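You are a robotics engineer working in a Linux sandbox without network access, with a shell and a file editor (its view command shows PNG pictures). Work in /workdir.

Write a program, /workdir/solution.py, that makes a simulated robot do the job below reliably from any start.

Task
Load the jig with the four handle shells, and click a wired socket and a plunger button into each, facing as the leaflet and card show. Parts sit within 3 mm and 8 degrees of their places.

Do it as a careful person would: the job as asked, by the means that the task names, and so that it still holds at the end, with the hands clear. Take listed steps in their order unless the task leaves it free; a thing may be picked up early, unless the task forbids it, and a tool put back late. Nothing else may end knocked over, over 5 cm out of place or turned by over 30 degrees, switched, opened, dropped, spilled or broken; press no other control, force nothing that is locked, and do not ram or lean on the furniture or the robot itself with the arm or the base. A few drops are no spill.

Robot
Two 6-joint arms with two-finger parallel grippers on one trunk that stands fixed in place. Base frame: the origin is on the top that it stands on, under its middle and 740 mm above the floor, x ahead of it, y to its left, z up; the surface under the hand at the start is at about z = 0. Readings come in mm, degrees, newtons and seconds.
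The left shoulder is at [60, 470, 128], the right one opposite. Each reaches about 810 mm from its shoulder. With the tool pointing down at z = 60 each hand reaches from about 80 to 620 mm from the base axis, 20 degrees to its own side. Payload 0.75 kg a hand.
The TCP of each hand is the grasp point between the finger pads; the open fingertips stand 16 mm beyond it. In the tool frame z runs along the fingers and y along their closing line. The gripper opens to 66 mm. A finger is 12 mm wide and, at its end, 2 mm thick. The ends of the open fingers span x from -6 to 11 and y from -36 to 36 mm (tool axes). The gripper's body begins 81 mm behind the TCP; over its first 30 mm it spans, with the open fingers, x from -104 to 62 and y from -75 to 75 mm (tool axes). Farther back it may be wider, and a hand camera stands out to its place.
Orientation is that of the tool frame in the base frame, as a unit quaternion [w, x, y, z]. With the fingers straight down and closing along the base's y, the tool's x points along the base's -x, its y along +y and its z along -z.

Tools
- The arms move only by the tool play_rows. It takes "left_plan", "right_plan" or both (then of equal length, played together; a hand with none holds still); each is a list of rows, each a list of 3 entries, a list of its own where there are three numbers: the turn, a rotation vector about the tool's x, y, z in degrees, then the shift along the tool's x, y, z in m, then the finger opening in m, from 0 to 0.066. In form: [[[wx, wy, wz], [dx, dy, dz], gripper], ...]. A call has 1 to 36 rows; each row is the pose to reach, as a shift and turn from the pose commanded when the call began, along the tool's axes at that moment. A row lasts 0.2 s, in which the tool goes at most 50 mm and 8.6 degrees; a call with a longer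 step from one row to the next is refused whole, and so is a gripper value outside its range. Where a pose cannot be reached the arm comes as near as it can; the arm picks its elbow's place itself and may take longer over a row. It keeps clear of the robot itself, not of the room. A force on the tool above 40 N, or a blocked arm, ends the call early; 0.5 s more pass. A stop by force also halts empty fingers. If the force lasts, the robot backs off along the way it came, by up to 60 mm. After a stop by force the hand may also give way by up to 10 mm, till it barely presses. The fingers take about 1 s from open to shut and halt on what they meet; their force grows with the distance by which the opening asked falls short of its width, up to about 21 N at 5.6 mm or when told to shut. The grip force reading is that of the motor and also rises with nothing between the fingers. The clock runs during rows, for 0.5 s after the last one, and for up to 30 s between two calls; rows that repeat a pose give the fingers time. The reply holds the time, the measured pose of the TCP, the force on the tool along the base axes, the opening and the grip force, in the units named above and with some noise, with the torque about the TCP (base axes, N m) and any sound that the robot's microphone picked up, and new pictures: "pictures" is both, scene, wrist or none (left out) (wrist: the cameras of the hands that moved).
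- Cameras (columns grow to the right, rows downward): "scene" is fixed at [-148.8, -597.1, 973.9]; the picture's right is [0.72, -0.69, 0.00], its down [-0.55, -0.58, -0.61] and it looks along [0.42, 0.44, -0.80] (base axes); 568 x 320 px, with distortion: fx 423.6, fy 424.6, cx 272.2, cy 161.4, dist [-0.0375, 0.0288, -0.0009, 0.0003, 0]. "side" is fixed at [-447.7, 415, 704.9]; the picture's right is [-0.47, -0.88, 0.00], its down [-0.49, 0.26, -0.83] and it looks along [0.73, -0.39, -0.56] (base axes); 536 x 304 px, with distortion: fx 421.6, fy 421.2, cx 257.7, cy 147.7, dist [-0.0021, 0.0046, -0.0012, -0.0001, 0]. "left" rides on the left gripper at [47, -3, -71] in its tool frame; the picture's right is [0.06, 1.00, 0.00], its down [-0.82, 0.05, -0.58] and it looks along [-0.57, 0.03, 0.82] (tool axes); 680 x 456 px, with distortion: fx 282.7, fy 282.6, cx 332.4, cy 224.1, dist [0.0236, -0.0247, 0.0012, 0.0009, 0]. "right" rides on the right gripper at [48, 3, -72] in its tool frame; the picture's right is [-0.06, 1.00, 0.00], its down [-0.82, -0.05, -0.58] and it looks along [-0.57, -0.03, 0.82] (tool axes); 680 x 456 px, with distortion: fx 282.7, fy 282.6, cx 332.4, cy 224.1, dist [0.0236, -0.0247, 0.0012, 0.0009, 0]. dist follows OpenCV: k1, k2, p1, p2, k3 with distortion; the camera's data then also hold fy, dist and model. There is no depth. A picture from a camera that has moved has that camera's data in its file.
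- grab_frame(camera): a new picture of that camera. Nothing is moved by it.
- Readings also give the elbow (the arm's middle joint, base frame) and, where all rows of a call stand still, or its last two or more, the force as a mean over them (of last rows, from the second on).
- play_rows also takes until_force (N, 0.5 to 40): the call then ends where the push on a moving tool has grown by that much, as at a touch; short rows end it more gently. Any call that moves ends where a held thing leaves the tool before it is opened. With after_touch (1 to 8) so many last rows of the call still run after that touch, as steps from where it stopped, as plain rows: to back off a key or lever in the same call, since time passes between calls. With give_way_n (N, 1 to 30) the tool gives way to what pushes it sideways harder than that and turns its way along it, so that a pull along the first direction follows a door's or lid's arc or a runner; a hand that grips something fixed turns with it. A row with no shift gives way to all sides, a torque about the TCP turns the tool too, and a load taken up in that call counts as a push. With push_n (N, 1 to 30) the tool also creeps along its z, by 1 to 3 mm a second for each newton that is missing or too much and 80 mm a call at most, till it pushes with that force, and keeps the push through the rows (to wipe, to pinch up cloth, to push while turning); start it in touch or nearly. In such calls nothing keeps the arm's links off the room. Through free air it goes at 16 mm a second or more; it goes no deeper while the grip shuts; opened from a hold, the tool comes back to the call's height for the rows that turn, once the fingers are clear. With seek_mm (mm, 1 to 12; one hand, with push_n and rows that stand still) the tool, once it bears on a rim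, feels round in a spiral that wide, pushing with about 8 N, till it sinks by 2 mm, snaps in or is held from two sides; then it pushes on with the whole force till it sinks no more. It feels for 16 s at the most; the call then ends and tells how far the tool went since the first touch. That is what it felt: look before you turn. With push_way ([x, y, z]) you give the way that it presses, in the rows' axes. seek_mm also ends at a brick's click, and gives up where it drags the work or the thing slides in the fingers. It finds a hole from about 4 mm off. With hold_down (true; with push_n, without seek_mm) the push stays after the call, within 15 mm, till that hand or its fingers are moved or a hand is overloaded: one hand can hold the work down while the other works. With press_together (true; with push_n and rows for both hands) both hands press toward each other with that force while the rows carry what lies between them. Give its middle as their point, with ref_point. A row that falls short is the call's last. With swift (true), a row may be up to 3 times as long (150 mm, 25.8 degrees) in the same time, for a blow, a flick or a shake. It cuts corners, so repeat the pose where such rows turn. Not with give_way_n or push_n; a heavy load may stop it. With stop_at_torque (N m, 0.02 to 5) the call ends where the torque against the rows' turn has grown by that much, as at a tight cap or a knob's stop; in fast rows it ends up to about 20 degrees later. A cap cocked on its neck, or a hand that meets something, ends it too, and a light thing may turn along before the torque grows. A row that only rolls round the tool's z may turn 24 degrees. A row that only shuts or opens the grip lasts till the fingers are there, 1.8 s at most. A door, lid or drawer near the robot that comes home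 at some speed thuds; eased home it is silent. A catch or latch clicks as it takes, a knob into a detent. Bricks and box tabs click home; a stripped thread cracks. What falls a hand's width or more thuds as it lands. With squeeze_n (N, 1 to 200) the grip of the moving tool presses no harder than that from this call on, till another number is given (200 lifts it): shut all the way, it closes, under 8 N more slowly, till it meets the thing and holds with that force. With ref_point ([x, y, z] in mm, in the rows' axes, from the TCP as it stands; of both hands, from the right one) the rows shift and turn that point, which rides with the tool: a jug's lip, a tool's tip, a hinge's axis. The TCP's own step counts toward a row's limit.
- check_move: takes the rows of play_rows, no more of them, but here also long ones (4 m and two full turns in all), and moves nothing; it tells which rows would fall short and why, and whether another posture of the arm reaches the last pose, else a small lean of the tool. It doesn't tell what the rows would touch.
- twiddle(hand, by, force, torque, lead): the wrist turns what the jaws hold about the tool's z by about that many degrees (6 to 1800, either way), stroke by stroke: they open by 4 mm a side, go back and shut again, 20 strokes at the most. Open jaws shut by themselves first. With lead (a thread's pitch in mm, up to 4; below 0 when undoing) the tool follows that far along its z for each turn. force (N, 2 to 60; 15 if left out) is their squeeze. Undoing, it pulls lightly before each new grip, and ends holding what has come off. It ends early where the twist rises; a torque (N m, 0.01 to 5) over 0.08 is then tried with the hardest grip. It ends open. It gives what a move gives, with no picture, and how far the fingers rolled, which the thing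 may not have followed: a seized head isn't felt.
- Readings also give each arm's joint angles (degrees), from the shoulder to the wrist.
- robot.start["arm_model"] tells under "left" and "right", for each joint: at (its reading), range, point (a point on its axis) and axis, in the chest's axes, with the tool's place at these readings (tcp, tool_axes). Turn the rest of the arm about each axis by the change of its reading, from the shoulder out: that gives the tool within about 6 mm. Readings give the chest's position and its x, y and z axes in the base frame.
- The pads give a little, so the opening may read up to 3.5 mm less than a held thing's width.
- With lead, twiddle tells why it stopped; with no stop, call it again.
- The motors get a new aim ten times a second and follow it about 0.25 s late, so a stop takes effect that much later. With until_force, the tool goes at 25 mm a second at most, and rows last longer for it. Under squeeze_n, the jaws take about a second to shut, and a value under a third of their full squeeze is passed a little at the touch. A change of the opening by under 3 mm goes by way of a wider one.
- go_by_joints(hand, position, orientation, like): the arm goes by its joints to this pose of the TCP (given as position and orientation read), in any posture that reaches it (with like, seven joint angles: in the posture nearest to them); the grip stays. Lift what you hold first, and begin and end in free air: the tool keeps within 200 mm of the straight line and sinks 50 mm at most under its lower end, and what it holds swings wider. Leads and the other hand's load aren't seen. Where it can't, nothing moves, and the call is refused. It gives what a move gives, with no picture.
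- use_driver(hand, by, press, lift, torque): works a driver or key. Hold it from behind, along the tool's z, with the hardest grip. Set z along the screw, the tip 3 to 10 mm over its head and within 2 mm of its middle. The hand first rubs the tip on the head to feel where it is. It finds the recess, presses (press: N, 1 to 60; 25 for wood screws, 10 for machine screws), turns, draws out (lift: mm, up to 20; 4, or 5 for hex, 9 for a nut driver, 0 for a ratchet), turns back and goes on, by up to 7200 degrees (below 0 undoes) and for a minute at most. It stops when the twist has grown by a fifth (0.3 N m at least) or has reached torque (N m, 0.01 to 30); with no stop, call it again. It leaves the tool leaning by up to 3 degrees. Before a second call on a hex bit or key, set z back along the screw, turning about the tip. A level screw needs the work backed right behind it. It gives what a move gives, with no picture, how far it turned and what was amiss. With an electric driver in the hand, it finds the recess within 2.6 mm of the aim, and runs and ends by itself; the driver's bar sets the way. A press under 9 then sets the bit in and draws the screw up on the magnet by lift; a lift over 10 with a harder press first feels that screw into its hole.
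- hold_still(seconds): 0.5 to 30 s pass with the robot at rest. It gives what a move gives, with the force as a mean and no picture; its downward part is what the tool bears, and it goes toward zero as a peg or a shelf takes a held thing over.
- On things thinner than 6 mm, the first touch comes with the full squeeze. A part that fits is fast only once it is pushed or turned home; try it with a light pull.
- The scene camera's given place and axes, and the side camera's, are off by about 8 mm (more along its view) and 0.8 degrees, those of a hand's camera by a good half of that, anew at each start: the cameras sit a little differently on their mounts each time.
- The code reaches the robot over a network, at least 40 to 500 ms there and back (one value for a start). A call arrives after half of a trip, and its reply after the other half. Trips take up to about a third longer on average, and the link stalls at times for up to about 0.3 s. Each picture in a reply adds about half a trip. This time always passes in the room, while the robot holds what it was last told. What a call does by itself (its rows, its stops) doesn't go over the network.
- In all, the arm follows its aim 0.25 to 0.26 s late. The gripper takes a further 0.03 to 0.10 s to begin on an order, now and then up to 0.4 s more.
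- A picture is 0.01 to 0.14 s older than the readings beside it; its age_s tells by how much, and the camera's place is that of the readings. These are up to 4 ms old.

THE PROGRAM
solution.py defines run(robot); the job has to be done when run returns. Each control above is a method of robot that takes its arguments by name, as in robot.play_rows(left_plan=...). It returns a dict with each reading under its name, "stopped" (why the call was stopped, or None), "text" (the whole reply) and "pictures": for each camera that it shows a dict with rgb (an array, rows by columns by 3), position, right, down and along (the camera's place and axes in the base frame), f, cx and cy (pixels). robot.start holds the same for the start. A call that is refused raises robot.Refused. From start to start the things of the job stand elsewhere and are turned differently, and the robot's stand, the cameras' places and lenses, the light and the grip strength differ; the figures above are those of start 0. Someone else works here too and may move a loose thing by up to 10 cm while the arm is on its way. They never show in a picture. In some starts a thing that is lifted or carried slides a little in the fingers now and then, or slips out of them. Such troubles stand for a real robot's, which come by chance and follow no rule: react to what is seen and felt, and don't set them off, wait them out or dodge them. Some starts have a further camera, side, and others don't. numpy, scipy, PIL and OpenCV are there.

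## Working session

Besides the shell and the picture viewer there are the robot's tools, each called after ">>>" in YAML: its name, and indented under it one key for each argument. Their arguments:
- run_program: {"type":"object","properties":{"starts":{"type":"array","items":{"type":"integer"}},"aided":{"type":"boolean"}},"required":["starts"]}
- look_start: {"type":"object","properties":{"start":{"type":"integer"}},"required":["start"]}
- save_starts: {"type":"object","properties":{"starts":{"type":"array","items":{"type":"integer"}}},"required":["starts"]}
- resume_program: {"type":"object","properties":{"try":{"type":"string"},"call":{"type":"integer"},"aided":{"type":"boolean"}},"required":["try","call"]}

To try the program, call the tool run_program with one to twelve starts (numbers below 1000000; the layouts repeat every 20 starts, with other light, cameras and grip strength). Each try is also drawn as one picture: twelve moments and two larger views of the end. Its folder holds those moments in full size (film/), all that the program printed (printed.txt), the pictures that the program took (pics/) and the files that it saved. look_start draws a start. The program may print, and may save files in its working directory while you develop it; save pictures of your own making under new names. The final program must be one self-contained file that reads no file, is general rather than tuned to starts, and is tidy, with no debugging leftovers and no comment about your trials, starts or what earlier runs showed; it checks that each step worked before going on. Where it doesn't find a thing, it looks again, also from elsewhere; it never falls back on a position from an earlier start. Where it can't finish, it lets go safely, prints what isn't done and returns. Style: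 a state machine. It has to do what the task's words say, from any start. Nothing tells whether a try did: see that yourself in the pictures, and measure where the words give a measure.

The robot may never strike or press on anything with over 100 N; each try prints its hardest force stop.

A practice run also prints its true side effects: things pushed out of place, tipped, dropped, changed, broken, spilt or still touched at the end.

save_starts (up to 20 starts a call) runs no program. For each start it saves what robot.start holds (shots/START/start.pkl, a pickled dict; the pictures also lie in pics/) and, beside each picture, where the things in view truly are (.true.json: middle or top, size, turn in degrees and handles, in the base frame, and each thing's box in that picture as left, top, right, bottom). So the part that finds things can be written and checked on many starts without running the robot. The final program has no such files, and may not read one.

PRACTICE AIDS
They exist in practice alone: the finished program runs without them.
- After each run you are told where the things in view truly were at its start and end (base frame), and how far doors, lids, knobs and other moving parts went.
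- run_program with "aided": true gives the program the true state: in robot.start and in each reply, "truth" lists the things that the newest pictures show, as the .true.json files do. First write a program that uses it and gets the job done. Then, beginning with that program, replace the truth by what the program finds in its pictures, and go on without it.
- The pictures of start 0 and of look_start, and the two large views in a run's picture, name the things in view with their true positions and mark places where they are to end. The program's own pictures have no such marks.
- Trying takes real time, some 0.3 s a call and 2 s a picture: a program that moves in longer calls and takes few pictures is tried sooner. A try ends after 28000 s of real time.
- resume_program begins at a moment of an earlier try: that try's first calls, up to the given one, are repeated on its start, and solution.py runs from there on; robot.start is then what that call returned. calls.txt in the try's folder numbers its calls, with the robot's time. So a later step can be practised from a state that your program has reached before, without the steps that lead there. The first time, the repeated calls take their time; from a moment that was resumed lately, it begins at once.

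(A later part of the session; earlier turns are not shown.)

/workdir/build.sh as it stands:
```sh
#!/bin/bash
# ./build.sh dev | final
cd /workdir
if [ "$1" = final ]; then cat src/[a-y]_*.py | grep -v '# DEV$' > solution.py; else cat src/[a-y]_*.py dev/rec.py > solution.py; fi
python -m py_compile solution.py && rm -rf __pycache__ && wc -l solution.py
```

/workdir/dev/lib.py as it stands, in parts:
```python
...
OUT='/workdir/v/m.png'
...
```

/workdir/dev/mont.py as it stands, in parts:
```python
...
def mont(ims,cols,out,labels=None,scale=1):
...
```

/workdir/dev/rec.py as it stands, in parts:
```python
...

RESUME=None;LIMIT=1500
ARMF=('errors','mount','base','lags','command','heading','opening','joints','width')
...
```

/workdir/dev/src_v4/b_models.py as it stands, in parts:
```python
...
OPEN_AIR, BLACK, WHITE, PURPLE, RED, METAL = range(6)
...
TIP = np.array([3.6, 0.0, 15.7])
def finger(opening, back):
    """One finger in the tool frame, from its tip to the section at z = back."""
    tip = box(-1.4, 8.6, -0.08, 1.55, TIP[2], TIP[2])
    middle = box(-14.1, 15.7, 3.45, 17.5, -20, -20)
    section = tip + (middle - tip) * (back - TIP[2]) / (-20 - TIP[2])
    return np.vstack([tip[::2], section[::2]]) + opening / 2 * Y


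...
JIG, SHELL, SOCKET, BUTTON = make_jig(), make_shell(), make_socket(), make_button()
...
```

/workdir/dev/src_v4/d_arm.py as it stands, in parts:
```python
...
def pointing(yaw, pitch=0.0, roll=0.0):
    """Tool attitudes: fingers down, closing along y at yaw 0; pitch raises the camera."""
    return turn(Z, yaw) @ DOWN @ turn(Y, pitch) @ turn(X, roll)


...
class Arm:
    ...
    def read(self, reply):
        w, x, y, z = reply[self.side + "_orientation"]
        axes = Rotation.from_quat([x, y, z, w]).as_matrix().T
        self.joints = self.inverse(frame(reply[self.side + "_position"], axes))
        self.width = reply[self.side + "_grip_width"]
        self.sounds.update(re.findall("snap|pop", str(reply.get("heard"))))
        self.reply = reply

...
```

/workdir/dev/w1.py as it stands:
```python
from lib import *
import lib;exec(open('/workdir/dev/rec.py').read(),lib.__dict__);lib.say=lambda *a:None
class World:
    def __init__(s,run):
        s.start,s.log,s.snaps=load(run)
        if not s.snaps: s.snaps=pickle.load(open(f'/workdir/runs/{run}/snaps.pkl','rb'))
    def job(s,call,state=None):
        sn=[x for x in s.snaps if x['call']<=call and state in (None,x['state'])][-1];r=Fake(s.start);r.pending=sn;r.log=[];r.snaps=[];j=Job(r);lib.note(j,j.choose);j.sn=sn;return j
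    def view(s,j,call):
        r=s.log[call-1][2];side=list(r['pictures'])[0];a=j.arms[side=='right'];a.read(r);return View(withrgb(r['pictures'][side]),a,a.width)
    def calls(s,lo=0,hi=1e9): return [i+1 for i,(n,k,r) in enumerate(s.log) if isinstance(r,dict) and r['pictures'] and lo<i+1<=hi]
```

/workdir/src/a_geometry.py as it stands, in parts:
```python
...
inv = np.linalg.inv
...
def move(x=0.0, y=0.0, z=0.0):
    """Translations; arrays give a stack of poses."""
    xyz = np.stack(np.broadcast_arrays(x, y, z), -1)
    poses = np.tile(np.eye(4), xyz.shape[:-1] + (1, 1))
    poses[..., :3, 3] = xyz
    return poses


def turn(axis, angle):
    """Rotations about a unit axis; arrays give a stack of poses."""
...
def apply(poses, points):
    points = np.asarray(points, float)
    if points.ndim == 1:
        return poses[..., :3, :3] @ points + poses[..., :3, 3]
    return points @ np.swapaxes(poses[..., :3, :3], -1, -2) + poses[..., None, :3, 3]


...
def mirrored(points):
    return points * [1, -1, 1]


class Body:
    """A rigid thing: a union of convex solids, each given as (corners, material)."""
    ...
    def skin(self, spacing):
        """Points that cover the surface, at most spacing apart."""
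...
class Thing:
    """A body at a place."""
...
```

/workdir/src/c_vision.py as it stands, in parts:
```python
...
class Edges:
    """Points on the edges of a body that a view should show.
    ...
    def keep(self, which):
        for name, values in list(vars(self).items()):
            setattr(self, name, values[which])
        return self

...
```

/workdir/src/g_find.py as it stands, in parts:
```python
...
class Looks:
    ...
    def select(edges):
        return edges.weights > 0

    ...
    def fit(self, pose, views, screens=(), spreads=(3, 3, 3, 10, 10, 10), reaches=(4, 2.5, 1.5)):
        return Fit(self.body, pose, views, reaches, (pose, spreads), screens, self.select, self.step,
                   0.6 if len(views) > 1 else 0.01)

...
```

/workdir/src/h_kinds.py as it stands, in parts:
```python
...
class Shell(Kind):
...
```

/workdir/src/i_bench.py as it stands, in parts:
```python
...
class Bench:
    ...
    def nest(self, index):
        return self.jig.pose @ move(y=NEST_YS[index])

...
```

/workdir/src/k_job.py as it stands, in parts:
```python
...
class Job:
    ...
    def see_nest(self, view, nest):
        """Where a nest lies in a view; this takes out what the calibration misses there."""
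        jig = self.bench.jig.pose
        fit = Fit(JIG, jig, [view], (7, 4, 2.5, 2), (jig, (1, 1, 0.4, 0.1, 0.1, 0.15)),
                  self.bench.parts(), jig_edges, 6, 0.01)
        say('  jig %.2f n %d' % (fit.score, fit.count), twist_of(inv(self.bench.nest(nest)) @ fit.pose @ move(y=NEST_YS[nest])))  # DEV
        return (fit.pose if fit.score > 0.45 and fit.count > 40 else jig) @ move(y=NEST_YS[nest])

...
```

```bash
cd /workdir/dev; grep -A30 -m1 '== inspect' ../runs/034_start119/dev.txt | cut -c1-130 | head -22; cat > r6.py <<'E'
from w1 import *
out=[]
w=World('034_start119');j=w.job(1049,'inspect')
for c in w.calls(1049,1075)[:4]:
    v=w.view(j,c);im=cv2.resize(v.rgb[:,:,::-1],None,fx=2,fy=2,interpolation=cv2.INTER_CUBIC);pl=j.see_nest(v,0)
    e=Edges(SHELL,pl,v,[j.bench.jig],5.0);e.keep(Shell.select(e))
    for p in e.pixels: cv2.circle(im,tuple(((p+.25)*2).round().astype(int)),1,(0,255,255),-1)
    out.append(im[60:560,330:1030])
mont(out,2,OUT)
E
python r6.py
```

```text
[1049] == inspect None 3 None
[1056]   jig 0.66 n 231 [ 0.54 -0.29 -0.05  0.06 -0.08 -0.07]
[1056]   shell 0.35 n 273 [0.92 1.98 0.24 1.94 0.45 0.27]
[1060]   jig 0.74 n 234 [ 0.08  0.42  0.21 -0.07 -0.    0.02]
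[1060]   shell 0.23 n 294 [ 1.1  -0.16  0.14  0.35 -0.16 -0.09]
[1065]   jig 0.67 n 319 [-0.28 -0.07 -0.22  0.06  0.07 -0.03]
[1065]   shell 0.22 n 260 [-1.21 -1.26  0.54 -0.74  0.54  0.07]
[1068]   jig 0.73 n 359 [-0.46 -0.41  0.04 -0.01  0.1  -0.04]
[1068]   shell 0.70 n 254 [-0.14  0.07 -0.34  0.02  0.85 -0.29]
[1071]   jig 0.72 n 412 [-0.16 -0.48  0.01 -0.01  0.07 -0.02]
[1071]   shell 0.81 n 259 [-0.59  0.48  0.01 -0.02 -0.1  -0.  ]
[1074]   jig 0.68 n 306 [-0.09 -0.45 -0.03 -0.   -0.02 -0.02]
[1074]   shell 0.82 n 249 [-0.07  0.26  0.31 -0.16  0.08  0.13]
[1074] == choose None 3 None
[1074] == look handle shell 0 None
[1085]   look [ 178.2 -155.2   33.2] y2 up [0.   0.03 1.  ] score 0.72 n 750 moved [ 2.01 -5.14  9.67  1.73 -0.02  1.28]
[1085] == pick handle shell 0 None
[1085]   plan right cost 0.1 w 44.1/53.6 tip [-5.   0.  15.5] back [-0. -0.  1.] camx [-1.  0. -0.] slant 2/0 -> nest 0 [ 176.2 -1
[1092]   hover 0.69 n 376 [-0.35 -0.17 -0.73] [-0.01 -0.1  -0.05]
[1097]   grasp miss [-0.23 -0.38 -0.59] width 42.2
[1100]   held 0.62 0.62 n 409 w 42.2 [ 0.33  0.13  0.03 -0.18 -0.56 -0.1 ] tip [-4.94 -0.19 16.11]
[1100] == carry handle shell 0 right
```

View /workdir/v/m.png

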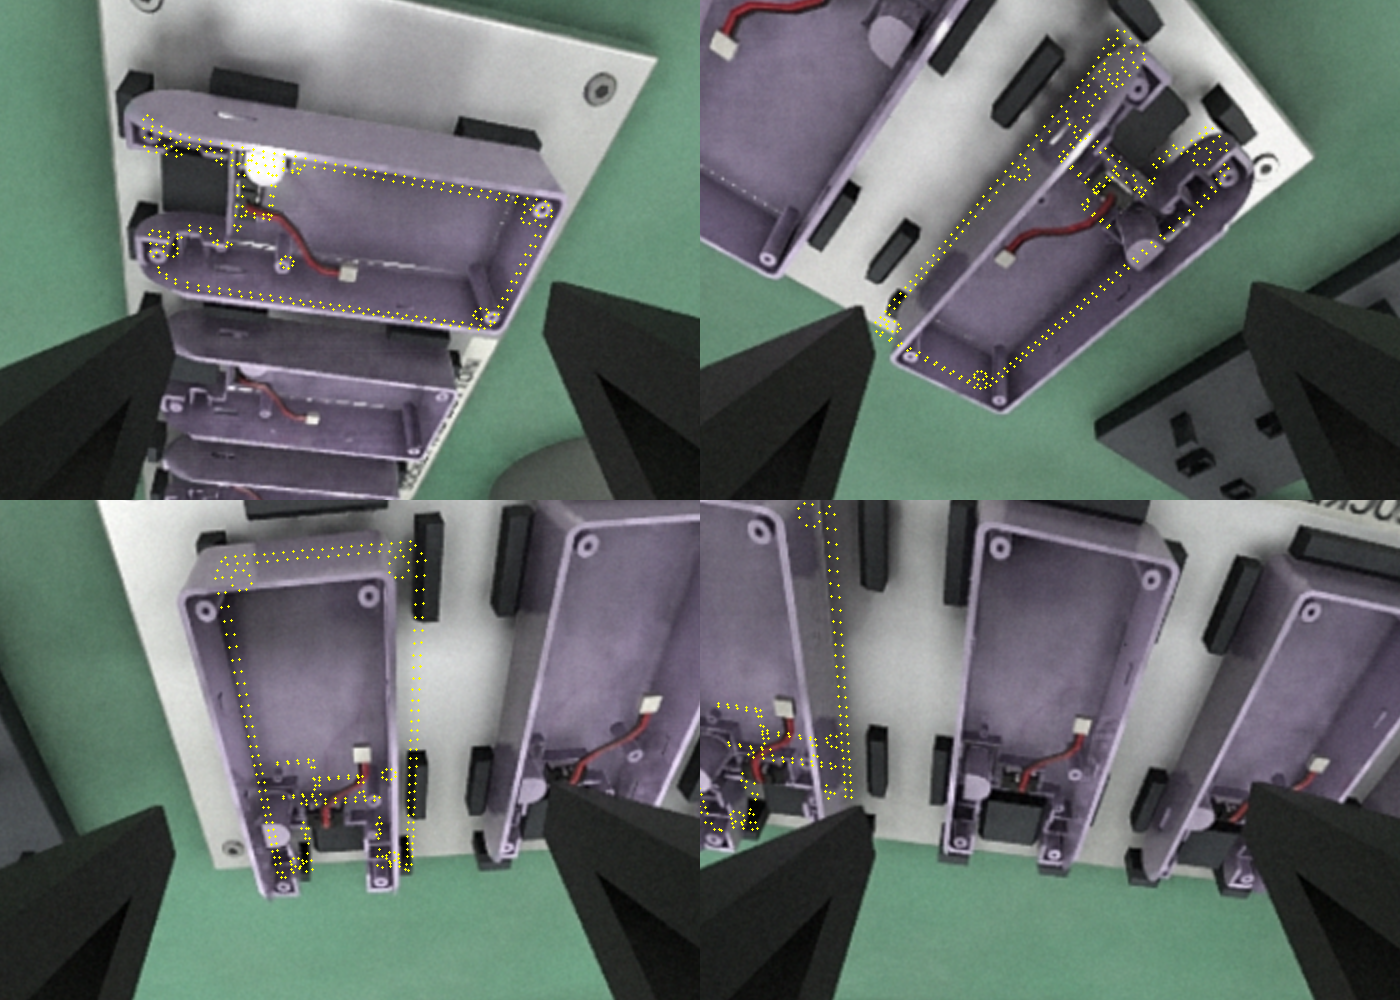

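```bash
cd /workdir/dev; grep -B32 -m1 -A8 '== press plunger button 0' ../runs/034_start119/dev.txt | grep -v ' jig '| cut -c1-170 | tail -30; cat > r6.py <<'E'
from w1 import *
for run in sys.argv[1:]:
    w=World(run);s=''
    for sn in w.snaps:
        if sn['state']=='release' and sn['parts'][sn['part']][0]=='plunger button':
            c=sn['call'];s+=' | %d '%c+' '.join('%.1f'%w.log[k][2][('left','right')[sn['plan'][1]]+'_grip_width'] for k in (c-1,c,c+1))
    print(run,s)
E
python r6.py 034_start{119,112,114,115,116,104,113}
```

```text
[789] == press wired socket 0 right
[789] == choose wired socket 0 right
[789] == look plunger button 0 None
[798]   look [  59.6 -218.8    9.3] y-26 up [-0. -0.  1.] score 0.63 n 147 moved [-0.31  0.68 -0.33  1.01 -0.18  0.15]
[798] == pick plunger button 0 None
[798]   plan right cost 0.6 w 9.2/18.7 tip [ 0.   1.7 12.5] back [0.   0.26 0.97] camx [-0.  -1.   0.3] slant 15/15 -> nest 0 [ 196.  -163.1   21.4] y0 up [0. 0. 1.] ease
[804]   hover 0.85 n 61 [ 0.45 -0.01  0.15] [ 0.22 -0.18  0.16]
[815]   grasp miss [ 0.1  -1.09  0.97] width 8.2
[818]   held 0.55 0.55 n 41 w 7.9 [ 0.06  0.39  0.07  0.85 -0.01  0.23] tip [-0.06  1.1  11.5 ]
[818] == carry plunger button 0 right
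[820] == insert plunger button 0 right
[821]   held 0.50 0.50 n 41 w 7.9 [ 0.07 -0.32 -0.34 -0.27  0.15 -0.29] tip [-0.16  1.36 11.84]
[821]   shell 0.79 n 199 [ 0.41  0.43  0.   -0.01  0.   -0.07]
[824]   held 0.58 0.58 n 42 w 7.9 [0.07 0.45 0.15 0.1  0.12 0.21] tip [-0.26  0.93 11.69]
[824]   shell 0.74 n 243 [ 0.31  0.42  0.01 -0.01  0.01 -0.06]
[830]    at [ 0.31 -0.17  7.21] 0
[831]    at [0.22 0.58 7.05] 0
[832]    at [-0.16  0.05  4.56] 0
[833]    at [0.07 0.29 3.27] 0
[834]    end [-0.4  -0.52  0.17] h11.9 1
[834] == release plunger button 0 right
[836] == press plunger button 0 right
[836] == choose plunger button 0 right
[836] == look plunger button 1 None
[845]   look [ 87.7 -91.1   9.3] y178 up [0.01 0.01 1.  ] score 0.56 n 149 moved [ 0.38 -0.02 -0.12  0.77 -1.46  1.96]
[845] == pick plunger button 1 None
[845]   plan right cost 2.3 w 9.2/18.7 tip [ 0.   1.7 12.5] back [0.   0.26 0.97] camx [ 0.   1.  -0.3] slant 15/15 -> nest 1 [195.5 -91.1  21.4] y0 up [0. 0. 1.] ease 79
[852]   hover 0.72 n 84 [ 0.28 -0.52  0.04] [-0.03  0.3  -0.09]
[859]   grasp miss [ 0.28  0.55 -0.18] width 7.9
[862]   held 0.59 0.59 n 39 w 7.9 [-0.4  -0.24 -0.04 -1.19  0.08 -0.  ] tip [ 0.39  1.96 12.68]
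034_start119  | 834 7.9 12.2 11.9 | 876 7.9 11.9 11.9 | 922 7.9 11.9 11.9 | 1047 7.9 11.9 11.9
034_start112  | 661 8.1 13.0 13.0 | 753 8.1 13.0 13.0 | 832 8.1 13.0 13.0 | 873 8.1 13.0 13.0
034_start114  | 712 8.0 12.2 12.2 | 756 8.0 12.2 12.2 | 799 8.0 12.2 12.2 | 842 8.0 12.5 12.2
034_start115  | 1127 8.2 12.9 12.9 | 1198 8.2 12.9 12.9 | 1236 8.2 12.9 12.9 | 1450 8.2 12.9 12.9
034_start116  | 663 8.0 12.0 12.0 | 758 8.0 12.0 12.0 | 804 8.0 12.0 12.0 | 848 8.0 12.0 12.0
034_start104  | 913 7.9 12.0 12.0 | 1000 7.9 12.0 12.0 | 1053 7.9 12.0 12.2 | 1096 7.9 12.0 12.0
034_start113  | 1243 8.0 12.0 12.0 | 1291 8.0 12.0 12.0 | 1336 8.0 12.0 12.0 | 1446 8.0 11.8 12.0
```

```bash
cd /workdir/dev; cat > r6.py <<'E'
from w1 import *
w=World('034_start119');j=w.job(836);k=j.kinds[0];N=j.bench.nest(0);up=N@move(2,-5,9.7)@turn(X,1.7)@turn(Z,1.3)
for c in w.calls(820,900):
    v=w.view(j,c);a,b=[k.fit(p,[v],[j.bench.jig],(1,1,0.5,0.5,0.5,0.5)) for p in (N,up)];print(c,v.arm.side,'%.2f %d | %.2f %d'%(a.score,a.count,b.score,b.count))
for c in range(833,842):
    n,kw,r=w.log[c-1]
    if n=='play_rows':
        a=j.arms[1];a.read(r);print(c,list(kw)[0],len(list(kw.values())[0]),apply(inv(N)@a.tool,TIP),a.width,r['right_contact_force'],r.get('heard'))
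E
python r6.py
```

```text
821 right 0.74 220 | 0.23 256
824 right 0.70 261 | 0.20 314
841 right 0.17 93 | 0.71 63
845 right 0.09 223 | 0.88 160
852 right 0.15 140 | 0.62 133
862 right 0.13 162 | 0.83 124
866 right 0.14 60 | 0.60 34
869 right 0.09 39 | 0.68 33
884 left 0.19 31 | 0.54 39
888 left 0.00 0 | 0.00 0
893 left 0.00 0 | 0.00 0
833 right_plan 2 [ 20.16 -11.84  17.08] 7.9 [1.1, 1.2, 5.0] None
834 right_plan 2 [ 19.82 -12.54  13.98] 7.9 [0.5, 1.2, 5.2] snap
835 right_plan 7 [ 19.37 -12.57  12.89] 12.2 [-0.4, -4.7, 2.5] None
836 right_plan 2 [19.33 -9.35 26.62] 11.9 [0.3, -0.2, -8.2] None
837 right_plan 2 [17.54 -9.87 58.4 ] 11.9 [0.4, -0.1, -7.6] None
838 right_plan 7 [17.25 -9.42 59.7 ] 65.7 [3.2, 4.3, -4.9] None
840 right_plan 9 [-83.37  46.94  43.92] 65.7 [1.0, 3.7, 4.5] None
841 right_plan 2 [-83.47  46.74  43.72] 65.7 [0.3, 2.1, 4.7] None
```

```bash
cd /workdir/dev; grep -A14 '^def finger(' ../src/b_models.py; grep -A12 '^def make_shell' ../src/b_models.py; cat > r6.py <<'E'
from w1 import *
S=Thing(SHELL,move());pts=SHELL.skin(0.7);pts=pts[pts[:,0]>0]
for lean in (0,15,25):
  for y in (-13.5,-12,-10.5):
    s=''
    for op in (9.2,12,14,16,18):
        tool=move(19.9,y,13)@turn(X,-lean)@pointing(90)@move(*-TIP);F=Body([(finger(op,-42),BLACK),(mirrored(finger(op,-42)),BLACK)]).skin(0.8);F=apply(tool,F);F=F[F[:,2]<30]
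        from scipy.spatial import cKDTree
        d,i=cKDTree(pts).query(F);s+=' %.1f@%s'%(d.min(),pts[i[d.argmin()]].round().astype(int))
    print(lean,y,s)
E
python r6.py
```

```text
def finger(opening, back):
    """One finger in the tool frame, from its tip to the section at z = back."""
    tip = box(-1.4, 8.6, -0.08, 1.55, TIP[2], TIP[2])
    middle = box(-14.1, 15.7, 3.45, 17.5, -20, -20)
    section = tip + (middle - tip) * (back - TIP[2]) / (-20 - TIP[2])
    return np.vstack([tip[::2], section[::2]]) + opening / 2 * Y


@functools.lru_cache(maxsize=64)
def fingers(opening):
    one = finger(opening, -30)
    return Body([(one, BLACK), (mirrored(one), BLACK)])


def make_shell():
def make_shell():
    """Origin: under the middle of the floor; the fork points along x."""
    profile = np.r_[[(-50, 0), (-50, 27)], arc(38.8, 13.5, 13.5, -90, 90, 7)]
    half = [np.array([[x, y, z] for x, z in profile for y in (20.4, 22.05)]),
            prism(arc(-47.35, 16.8, 2.3, 0, 315, 8), 1, 26), prism(arc(46.6, 16.5, 2.45, 0, 315, 8), 1, 17.4),
            box(50.7, 52.5, 11.6, 20.5, 5, 16.4), box(29.4, 34.7, 11.6, 13.1, 0, 16.4),
            box(43.6, 50.8, 11.6, 13.1, 1, 16.4), box(34.6, 43.7, 11.6, 13.1, 0, 11.1),
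            box(20, 27.8, 6.45, 7.8, 1, 7.2)]
    rest = [box(-52.3, -50.9, -20, 20, 0, 27), box(-51, 27.9, -20.5, 20.5, 0, 1.8),
            box(27.75, 29.4, -13.1, 13.1, 0, 7.55), prism(arc(12.8, 15.5, 2.2, 0, 315, 8), 1, 16.4),
            box(19, 20, -7.8, 7.8, 1, 7.2), box(12.6, 13.55, -20.5, -7.55, 1, 6.3),
            box(26.2, 27, -20.5, -7.55, 1, 6.3), box(13.5, 26.2, -8.3, -7.55, 1, 6.3)]
    return Body([(solid, PURPLE) for solid in half + [mirrored(h) for h in half] + rest])
0 -13.5  0.1@[ 10 -20  22] 0.1@[  9 -20  22] 0.0@[ 29 -12  15] 0.1@[ 29 -13  13] 0.0@[ 31 -12  15]
0 -12  0.6@[  8 -20  27] 0.4@[ 29 -13  16] 0.1@[ 29 -12  15] 0.1@[ 29 -12  13] 0.0@[ 29 -12  13]
0 -10.5  1.7@[ 29 -13  16] 0.4@[ 29 -12  16] 0.1@[ 29 -12  15] 0.1@[ 29 -12  13] 0.1@[ 29 -12  13]
15 -13.5  1.6@[ 29 -12  16] 0.4@[ 29 -12  16] 0.1@[ 30 -13  16] 0.1@[ 30 -13  14] 0.1@[ 29 -13  13]
15 -12  1.7@[ 29 -12  16] 0.5@[ 29 -12  16] 0.2@[ 30 -12  16] 0.1@[ 30 -12  14] 0.1@[ 29 -12  13]
15 -10.5  1.9@[ 29 -12  16] 0.7@[ 29 -12  16] 0.0@[ 29 -13  16] 0.1@[ 29 -13  14] 0.0@[ 29 -13  14]
25 -13.5  1.5@[ 29 -12  16] 0.3@[ 29 -12  16] 0.1@[ 29 -12  14] 0.2@[ 29 -13  13] 0.1@[ 31 -12  14]
25 -12  1.7@[ 29 -12  16] 0.6@[ 29 -12  16] 0.1@[ 29 -12  15] 0.1@[ 31 -13  16] 0.1@[ 31 -12  15]
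25 -10.5  2.0@[ 29 -12  16] 0.7@[ 29 -12  16] 0.2@[ 29 -13  16] 0.1@[ 30 -13  15] 0.1@[ 31 -13  15]
```

```bash
cd /workdir; sed -i 's/LIMIT=1500/LIMIT=2000/' dev/rec.py; ./build.sh dev
```

```text
2479 solution.py
```

>>> run_program:
  starts: [120,121,123,125,126,127,137,138]

```text
start 120: the program ran to its end; ended at 1085 s after 767 calls; force stops 0; side effects: none; picture: runs/035_start120/film.png
truly, at the start (base frame, mm): handle shell middle [99.0, 61.0, 14.0], turned -104.0 degrees; handle shell middle [571.0, 277.0, 14.0], turned 103.0 degrees; handle shell middle [311.0, 87.0, 25.0], turned -86.0 degrees; handle shell middle [457.0, 235.0, 24.0], turned -97.0 degrees; wired socket middle [457.0, -234.0, 2.0], turned 178.0 degrees; plunger button middle [235.0, -405.0, 10.0], turned -175.0 degrees; wired socket middle [232.0, 4.0, 7.0], turned -146.0 degrees; plunger button middle [476.0, -279.0, 10.0], turned 30.0 degrees; wired socket middle [179.0, -119.0, 2.0], turned -41.0 degrees; plunger button middle [441.0, -426.0, 10.0], turned 8.0 degrees; wired socket middle [146.0, -63.0, 2.0], turned 0.0 degrees; plunger button middle [322.0, -49.0, 20.0], turned 132.0 degrees; narrow foam tray middle [355.0, 239.0, 8.0], turned -93.0 degrees; long parts block middle [225.0, -332.0, 14.0], turned -73.0 degrees; leaflet middle [640.0, -41.0, 133.0], turned -86.0 degrees; detail card middle [597.0, -458.0, 133.0], turned -78.0 degrees
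truly, at the end (base frame, mm): handle shell middle [318.0, -81.0, 24.0], turned 0.0 degrees; handle shell middle [317.0, 63.0, 24.0], turned 0.0 degrees; handle shell middle [316.0, -153.0, 24.0], turned 0.0 degrees; handle shell middle [318.0, -9.0, 24.0], turned 1.0 degrees; wired socket middle [326.0, -148.0, 20.0], turned -3.0 degrees; wired socket middle [327.0, 68.0, 20.0], turned -1.0 degrees; wired socket middle [327.0, -76.0, 20.0], turned -2.0 degrees; plunger button middle [336.0, -167.0, 21.0], turned -2.0 degrees; wired socket middle [327.0, -5.0, 20.0], turned 2.0 degrees; plunger button middle [337.0, 50.0, 21.0], turned 0.0 degrees; long parts block middle [225.0, -332.0, 14.0], turned -73.0 degrees; detail card middle [597.0, -458.0, 133.0], turned -78.0 degrees; narrow foam tray middle [355.0, 238.0, 8.0], turned -93.0 degrees
All four shells are loaded and fitted.

start 121: the program ran to its end; ended at 1503 s after 967 calls; force stops 0; side effects: none; picture: runs/035_start121/film.png
truly, at the start (base frame, mm): handle shell middle [129.0, 26.0, 14.0], turned 150.0 degrees; handle shell middle [175.0, 291.0, 24.0], turned -86.0 degrees; handle shell middle [280.0, 287.0, 24.0], turned -94.0 degrees; handle shell middle [475.0, 22.0, 14.0], turned 119.0 degrees; wired socket middle [442.0, -190.0, 2.0], turned 65.0 degrees; plunger button middle [329.0, -121.0, 20.0], turned -94.0 degrees; wired socket middle [229.0, -55.0, 2.0], turned -96.0 degrees; plunger button middle [411.0, -363.0, 10.0], turned -1.0 degrees; wired socket middle [148.0, -190.0, 2.0], turned -24.0 degrees; plunger button middle [336.0, -92.0, 20.0], turned 62.0 degrees; wired socket middle [454.0, -249.0, 2.0], turned 95.0 degrees; plunger button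 middle [386.0, -334.0, 10.0], turned 97.0 degrees; long parts block middle [233.0, -267.0, 14.0], turned -113.0 degrees; narrow foam tray middle [246.0, 293.0, 8.0], turned -96.0 degrees; leaflet middle [644.0, 83.0, 133.0], turned -88.0 degrees; detail card middle [666.0, -297.0, 133.0], turned -90.0 degrees
truly, at the end (base frame, mm): handle shell middle [317.0, -103.0, 24.0], turned 0.0 degrees; handle shell middle [318.0, 113.0, 24.0], turned 0.0 degrees; handle shell middle [316.0, 40.0, 24.0], turned 0.0 degrees; handle shell middle [316.0, -31.0, 24.0], turned 0.0 degrees; wired socket middle [326.0, 45.0, 20.0], turned -1.0 degrees; plunger button middle [336.0, 27.0, 21.0], turned 0.0 degrees; wired socket middle [327.0, 118.0, 20.0], turned 0.0 degrees; plunger button middle [337.0, -117.0, 21.0], turned 0.0 degrees; wired socket middle [326.0, -27.0, 20.0], turned 2.0 degrees; plunger button middle [337.0, 99.0, 21.0], turned 0.0 degrees; wired socket middle [326.0, -99.0, 20.0], turned 1.0 degrees; plunger button middle [336.0, -44.0, 21.0], turned -1.0 degrees; narrow foam tray middle [246.0, 293.0, 8.0], turned -96.0 degrees; long parts block middle [233.0, -267.0, 14.0], turned -113.0 degrees; detail card middle [666.0, -297.0, 133.0], turned -90.0 degrees
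insert: the handle shell doesn't go into its place
All four shells are loaded and fitted.

start 123: the program ran to its end; ended at 1736 s after 1017 calls; force stops 0; side effects: none; picture: runs/035_start123/film.png
truly, at the start (base frame, mm): handle shell middle [579.0, 374.0, 14.0], turned -79.0 degrees; handle shell middle [275.0, 386.0, 24.0], turned 1.0 degrees; handle shell middle [180.0, 146.0, 14.0], turned -33.0 degrees; handle shell middle [400.0, 210.0, 21.0], turned -27.0 degrees; wired socket middle [247.0, -260.0, 8.0], turned -78.0 degrees; plunger button middle [233.0, -189.0, 10.0], turned 175.0 degrees; wired socket middle [489.0, -70.0, 2.0], turned 154.0 degrees; plunger button middle [213.0, -160.0, 10.0], turned -81.0 degrees; wired socket middle [203.0, -121.0, 2.0], turned 118.0 degrees; plunger button middle [468.0, 2.0, 10.0], turned -128.0 degrees; wired socket middle [492.0, -273.0, 17.0], turned -138.0 degrees; plunger button middle [421.0, 96.0, 10.0], turned -86.0 degrees; narrow foam tray middle [343.0, 378.0, 8.0], turned -81.0 degrees; long parts block middle [379.0, -224.0, 14.0], turned -100.0 degrees; leaflet middle [650.0, 50.0, 133.0], turned -92.0 degrees; detail card middle [616.0, -341.0, 133.0], turned -80.0 degrees
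truly, at the end (base frame, mm): handle shell middle [317.0, 91.0, 24.0], turned 0.0 degrees; handle shell middle [317.0, 162.0, 24.0], turned 0.0 degrees; handle shell middle [318.0, -53.0, 24.0], turned 0.0 degrees; handle shell middle [317.0, 19.0, 24.0], turned 0.0 degrees; wired socket middle [327.0, 24.0, 20.0], turned -2.0 degrees; plunger button middle [338.0, -66.0, 21.0], turned -1.0 degrees; wired socket middle [327.0, 167.0, 20.0], turned -2.0 degrees; plunger button middle [337.0, 6.0, 21.0], turned 0.0 degrees; wired socket middle [327.0, 97.0, 20.0], turned -2.0 degrees; plunger button middle [337.0, 78.0, 21.0], turned 1.0 degrees; wired socket middle [327.0, -47.0, 20.0], turned -2.0 degrees; plunger button middle [337.0, 149.0, 21.0], turned 1.0 degrees; narrow foam tray middle [343.0, 378.0, 8.0], turned -81.0 degrees; long parts block middle [379.0, -224.0, 14.0], turned -100.0 degrees; detail card middle [616.0, -341.0, 133.0], turned -80.0 degrees
All four shells are loaded and fitted.

start 125: the program ran to its end; ended at 1452 s after 827 calls; force stops 0; side effects: none; picture: runs/035_start125/film.png
truly, at the start (base frame, mm): handle shell middle [231.0, 257.0, 24.0], turned -170.0 degrees; handle shell middle [158.0, 34.0, 19.0], turned 63.0 degrees; handle shell middle [337.0, 285.0, 24.0], turned 96.0 degrees; handle shell middle [394.0, 72.0, 14.0], turned 171.0 degrees; wired socket middle [405.0, -115.0, 2.0], turned -122.0 degrees; plunger button middle [188.0, -395.0, 10.0], turned -46.0 degrees; wired socket middle [122.0, -216.0, 2.0], turned -2.0 degrees; plunger button middle [166.0, -48.0, 10.0], turned 134.0 degrees; wired socket middle [275.0, -158.0, 12.0], turned -179.0 degrees; plunger button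 middle [366.0, -7.0, 10.0], turned -136.0 degrees; wired socket middle [249.0, -317.0, 9.0], turned -72.0 degrees; plunger button middle [165.0, -148.0, 10.0], turned 24.0 degrees; long parts block middle [340.0, -340.0, 14.0], turned -125.0 degrees; leaflet middle [581.0, -48.0, 133.0], turned -93.0 degrees; narrow foam tray middle [234.0, 262.0, 8.0], turned -83.0 degrees; detail card middle [588.0, -421.0, 133.0], turned -92.0 degrees
truly, at the end (base frame, mm): handle shell middle [266.0, -10.0, 24.0], turned 0.0 degrees; handle shell middle [268.0, -154.0, 24.0], turned 0.0 degrees; handle shell middle [268.0, 63.0, 24.0], turned 0.0 degrees; handle shell middle [266.0, -81.0, 24.0], turned 0.0 degrees; wired socket middle [277.0, 68.0, 20.0], turned 0.0 degrees; plunger button middle [288.0, -167.0, 21.0], turned 1.0 degrees; wired socket middle [276.0, -77.0, 20.0], turned 0.0 degrees; wired socket middle [276.0, -4.0, 20.0], turned -2.0 degrees; plunger button middle [287.0, 50.0, 21.0], turned 0.0 degrees; wired socket middle [277.0, -149.0, 20.0], turned 1.0 degrees; plunger button middle [286.0, -95.0, 21.0], turned 0.0 degrees; long parts block middle [340.0, -340.0, 14.0], turned -124.0 degrees; detail card middle [588.0, -421.0, 133.0], turned -92.0 degrees; narrow foam tray middle [234.0, 262.0, 8.0], turned -83.0 degrees
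pick: the handle shell is not where it was
All four shells are loaded and fitted.

start 126: the program ran to its end; ended at 1418 s after 953 calls; force stops 0; side effects: none; picture: runs/035_start126/film.png
truly, at the start (base frame, mm): handle shell middle [65.0, 103.0, 14.0], turned -178.0 degrees; handle shell middle [485.0, 258.0, 14.0], turned 125.0 degrees; handle shell middle [292.0, 134.0, 19.0], turned 2.0 degrees; handle shell middle [359.0, 235.0, 24.0], turned -92.0 degrees; wired socket middle [326.0, -229.0, 2.0], turned 148.0 degrees; plunger button middle [251.0, -226.0, 10.0], turned 60.0 degrees; wired socket middle [322.0, -94.0, 3.0], turned -143.0 degrees; plunger button middle [348.0, -78.0, 10.0], turned -94.0 degrees; plunger button middle [396.0, -289.0, 10.0], turned -102.0 degrees; wired socket middle [364.0, -193.0, 2.0], turned -27.0 degrees; plunger button middle [239.0, -400.0, 10.0], turned -40.0 degrees; narrow foam tray middle [257.0, 230.0, 8.0], turned -88.0 degrees; leaflet middle [511.0, -45.0, 133.0], turned -90.0 degrees; long parts block middle [232.0, -304.0, 14.0], turned -93.0 degrees; detail card middle [559.0, -418.0, 133.0], turned -89.0 degrees
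truly, at the end (base frame, mm): handle shell middle [218.0, -154.0, 24.0], turned 0.0 degrees; handle shell middle [216.0, 64.0, 24.0], turned 0.0 degrees; handle shell middle [217.0, -82.0, 24.0], turned 0.0 degrees; handle shell middle [218.0, -9.0, 24.0], turned 0.0 degrees; wired socket middle [226.0, 68.0, 20.0], turned 1.0 degrees; plunger button middle [236.0, 50.0, 21.0], turned 1.0 degrees; wired socket middle [227.0, -149.0, 20.0], turned 0.0 degrees; plunger button middle [237.0, -95.0, 21.0], turned 0.0 degrees; wired socket middle [227.0, -5.0, 20.0], turned 0.0 degrees; plunger button middle [238.0, -167.0, 21.0], turned -1.0 degrees; detail card middle [559.0, -418.0, 133.0], turned -89.0 degrees; long parts block middle [232.0, -304.0, 14.0], turned -93.0 degrees; narrow foam tray middle [257.0, 230.0, 8.0], turned -88.0 degrees
insert: the plunger button has slid too far in the fingers
All four shells are loaded and fitted.

start 127: the program ran to its end; ended at 1335 s after 858 calls; force stops 0; side effects: none; picture: runs/035_start127/film.png
truly, at the start (base frame, mm): handle shell middle [430.0, 269.0, 14.0], turned -106.0 degrees; handle shell middle [109.0, 31.0, 14.0], turned -90.0 degrees; handle shell middle [265.0, 273.0, 24.0], turned -154.0 degrees; handle shell middle [396.0, 121.0, 14.0], turned 167.0 degrees; wired socket middle [368.0, -114.0, 2.0], turned 167.0 degrees; plunger button middle [424.0, -196.0, 10.0], turned 62.0 degrees; wired socket middle [282.0, -94.0, 17.0], turned -117.0 degrees; plunger button middle [140.0, -156.0, 10.0], turned -147.0 degrees; wired socket middle [361.0, -206.0, 2.0], turned 169.0 degrees; plunger button middle [221.0, -79.0, 20.0], turned 61.0 degrees; wired socket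 middle [382.0, 1.0, 3.0], turned -99.0 degrees; plunger button middle [347.0, -168.0, 4.0], turned -90.0 degrees; leaflet middle [582.0, -44.0, 133.0], turned -86.0 degrees; narrow foam tray middle [216.0, 249.0, 8.0], turned -86.0 degrees; long parts block middle [282.0, -304.0, 14.0], turned -93.0 degrees; detail card middle [529.0, -430.0, 133.0], turned -116.0 degrees
truly, at the end (base frame, mm): handle shell middle [268.0, -9.0, 24.0], turned 0.0 degrees; handle shell middle [268.0, -152.0, 24.0], turned 0.0 degrees; handle shell middle [267.0, 64.0, 24.0], turned 0.0 degrees; handle shell middle [268.0, -80.0, 24.0], turned 0.0 degrees; wired socket middle [277.0, -76.0, 20.0], turned 2.0 degrees; plunger button middle [288.0, -94.0, 21.0], turned -1.0 degrees; wired socket middle [278.0, -4.0, 20.0], turned -2.0 degrees; plunger button middle [288.0, -23.0, 21.0], turned 0.0 degrees; wired socket middle [277.0, -147.0, 20.0], turned -3.0 degrees; plunger button middle [287.0, 50.0, 21.0], turned 0.0 degrees; wired socket middle [277.0, 69.0, 20.0], turned -3.0 degrees; plunger button middle [287.0, -166.0, 21.0], turned -1.0 degrees; detail card middle [529.0, -430.0, 133.0], turned -116.0 degrees; long parts block middle [282.0, -304.0, 14.0], turned -93.0 degrees; narrow foam tray middle [216.0, 249.0, 8.0], turned -86.0 degrees
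All four shells are loaded and fitted.

start 137: the simulator could not run this start; take another

start 138: the program ran to its end; ended at 1824 s after 1067 calls; force stops 0; side effects: none; picture: runs/035_start138/film.png
truly, at the start (base frame, mm): handle shell middle [397.0, 152.0, 22.0], turned 140.0 degrees; handle shell middle [103.0, 262.0, 14.0], turned -116.0 degrees; handle shell middle [389.0, 282.0, 24.0], turned -88.0 degrees; handle shell middle [576.0, 315.0, 14.0], turned -58.0 degrees; wired socket middle [227.0, -161.0, 6.0], turned 159.0 degrees; plunger button middle [441.0, -130.0, 10.0], turned -3.0 degrees; wired socket middle [193.0, 11.0, 2.0], turned 169.0 degrees; plunger button middle [469.0, -345.0, 10.0], turned -92.0 degrees; wired socket middle [455.0, 23.0, 2.0], turned -177.0 degrees; plunger button middle [169.0, -116.0, 10.0], turned 63.0 degrees; wired socket middle [294.0, 43.0, 12.0], turned 111.0 degrees; plunger button middle [286.0, -93.0, 15.0], turned -107.0 degrees; long parts block middle [332.0, -254.0, 14.0], turned -93.0 degrees; leaflet middle [639.0, 8.0, 133.0], turned -90.0 degrees; narrow foam tray middle [355.0, 285.0, 8.0], turned -90.0 degrees; detail card middle [590.0, -376.0, 133.0], turned -92.0 degrees
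truly, at the end (base frame, mm): handle shell middle [317.0, -103.0, 24.0], turned 0.0 degrees; handle shell middle [316.0, -31.0, 24.0], turned 0.0 degrees; handle shell middle [316.0, 41.0, 24.0], turned 0.0 degrees; handle shell middle [318.0, 112.0, 24.0], turned 0.0 degrees; wired socket middle [326.0, -98.0, 20.0], turned -1.0 degrees; plunger button middle [336.0, 28.0, 21.0], turned 0.0 degrees; wired socket middle [325.0, -27.0, 20.0], turned 2.0 degrees; plunger button middle [337.0, -116.0, 21.0], turned 0.0 degrees; wired socket middle [326.0, 46.0, 20.0], turned -1.0 degrees; plunger button middle [338.0, 99.0, 21.0], turned 1.0 degrees; wired socket middle [327.0, 117.0, 20.0], turned 0.0 degrees; plunger button middle [336.0, -44.0, 21.0], turned 0.0 degrees; narrow foam tray middle [355.0, 285.0, 8.0], turned -90.0 degrees; long parts block middle [332.0, -254.0, 14.0], turned -93.0 degrees; detail card middle [590.0, -376.0, 133.0], turned -92.0 degrees
pick: the plunger button is not where it was
All four shells are loaded and fitted.
```

```bash
cd /workdir; for r in 120 121 123 125 126 127 138; do echo "== $r surveys $(grep -c '== survey' runs/035_start$r/dev.txt) probes $(grep -c '== probe' runs/035_start$r/dev.txt) picks $(grep -c '== pick' runs/035_start$r/dev.txt) pokes $(grep -c ' press \[' runs/035_start$r/dev.txt) $(tail -1 runs/035_start$r/dev.txt)"; done; ls runs/035_start137 2>&1 | head; ls runs/035_start120 runs/035_start120/film; tail -3 /tmp/mon.txt; free -m; df -h /workdir | tail -1
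```

```text
== 120 surveys 1 probes 0 picks 13 pokes 12 [767] rss 540 cpu 130.382236722
== 121 surveys 2 probes 0 picks 15 pokes 12 [967] rss 522 cpu 191.429634486
== 123 surveys 1 probes 1 picks 20 pokes 16 [1017] rss 518 cpu 137.174447773
== 125 surveys 1 probes 0 picks 16 pokes 12 [827] rss 524 cpu 148.236053898
== 126 surveys 1 probes 1 picks 18 pokes 12 [953] rss 540 cpu 166.810453068
== 127 surveys 1 probes 0 picks 16 pokes 12 [858] rss 511 cpu 130.639911271
== 138 surveys 1 probes 1 picks 21 pokes 16 [1067] rss 522 cpu 168.515071316
dev.txt
pics
printed.txt
solution.py
runs/035_start120:
calls.txt
dev.txt
film
film.png
log.pkl
pics
printed.txt
solution.py

runs/035_start120/film:
00_0s.png
01_41s.png
02_68s.png
03_110s.png
04_212s.png
05_266s.png
06_371s.png
07_458s.png
08_631s.png
09_862s.png
10_956s.png
11_1085s.png
13548  0.4 /process_api --firecracker-init --addr 0.0.0.0:2024 --max-ws-buffer-size 32768 --block-local-connec
 3940  0.0 ps -eo rss,pcpu,args --sort=-rss
               total        used        free      shared  buff/cache   available
Mem:            3984         252        3817          13          78        3732
Swap:              0           0           0
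/dev/vda        252G  5.3G   76G   7% /
```

View /workdir/runs/035_start120/film.png

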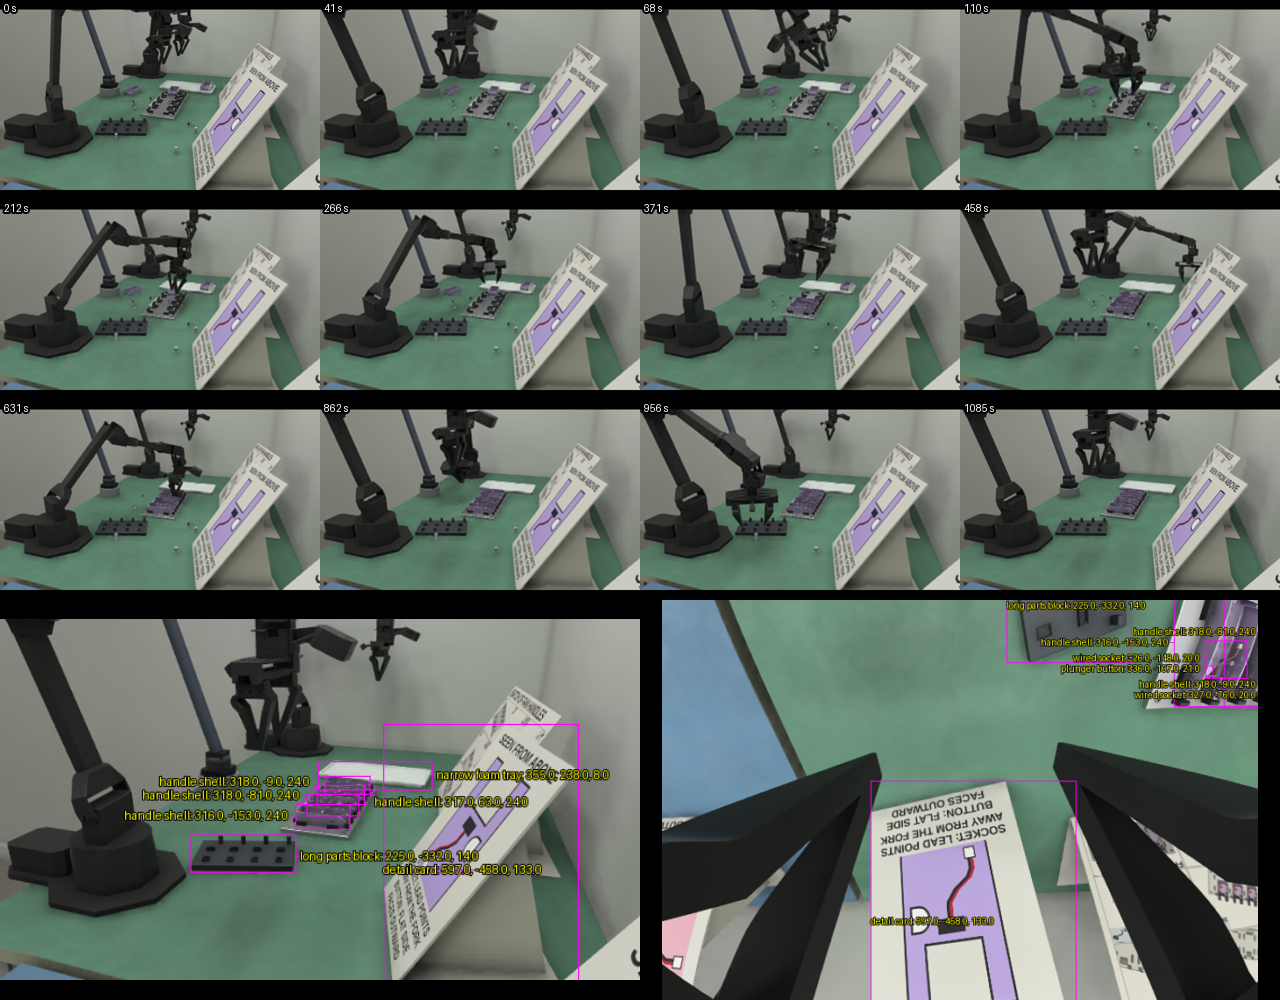

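```bash
cd /workdir && cat build.sh && wc -l src/* && ./build.sh final && python -m py_compile solution.py && wc solution.py && grep -n "DEV\|say(\|note(\|open(" solution.py | head -20; awk 'length>120' solution.py | wc -l; python -m pyflakes solution.py 2>&1 | head
```

```text
#!/bin/bash
# ./build.sh dev | final
cd /workdir
if [ "$1" = final ]; then cat src/[a-y]_*.py | grep -v '# DEV$' > solution.py; else cat src/[a-y]_*.py dev/rec.py > solution.py; fi
python -m py_compile solution.py && rm -rf __pycache__ && wc -l solution.py
   188 src/a_geometry.py
   133 src/b_models.py
   270 src/c_vision.py
   219 src/d_arm.py
   163 src/e_rig.py
   164 src/f_site.py
   149 src/g_find.py
   160 src/h_kinds.py
   137 src/i_bench.py
   240 src/j_plan.py
   600 src/k_job.py
  2423 total
2400 solution.py
  2400  13991 118769 solution.py
0
python3.13: No module named pyflakes
```

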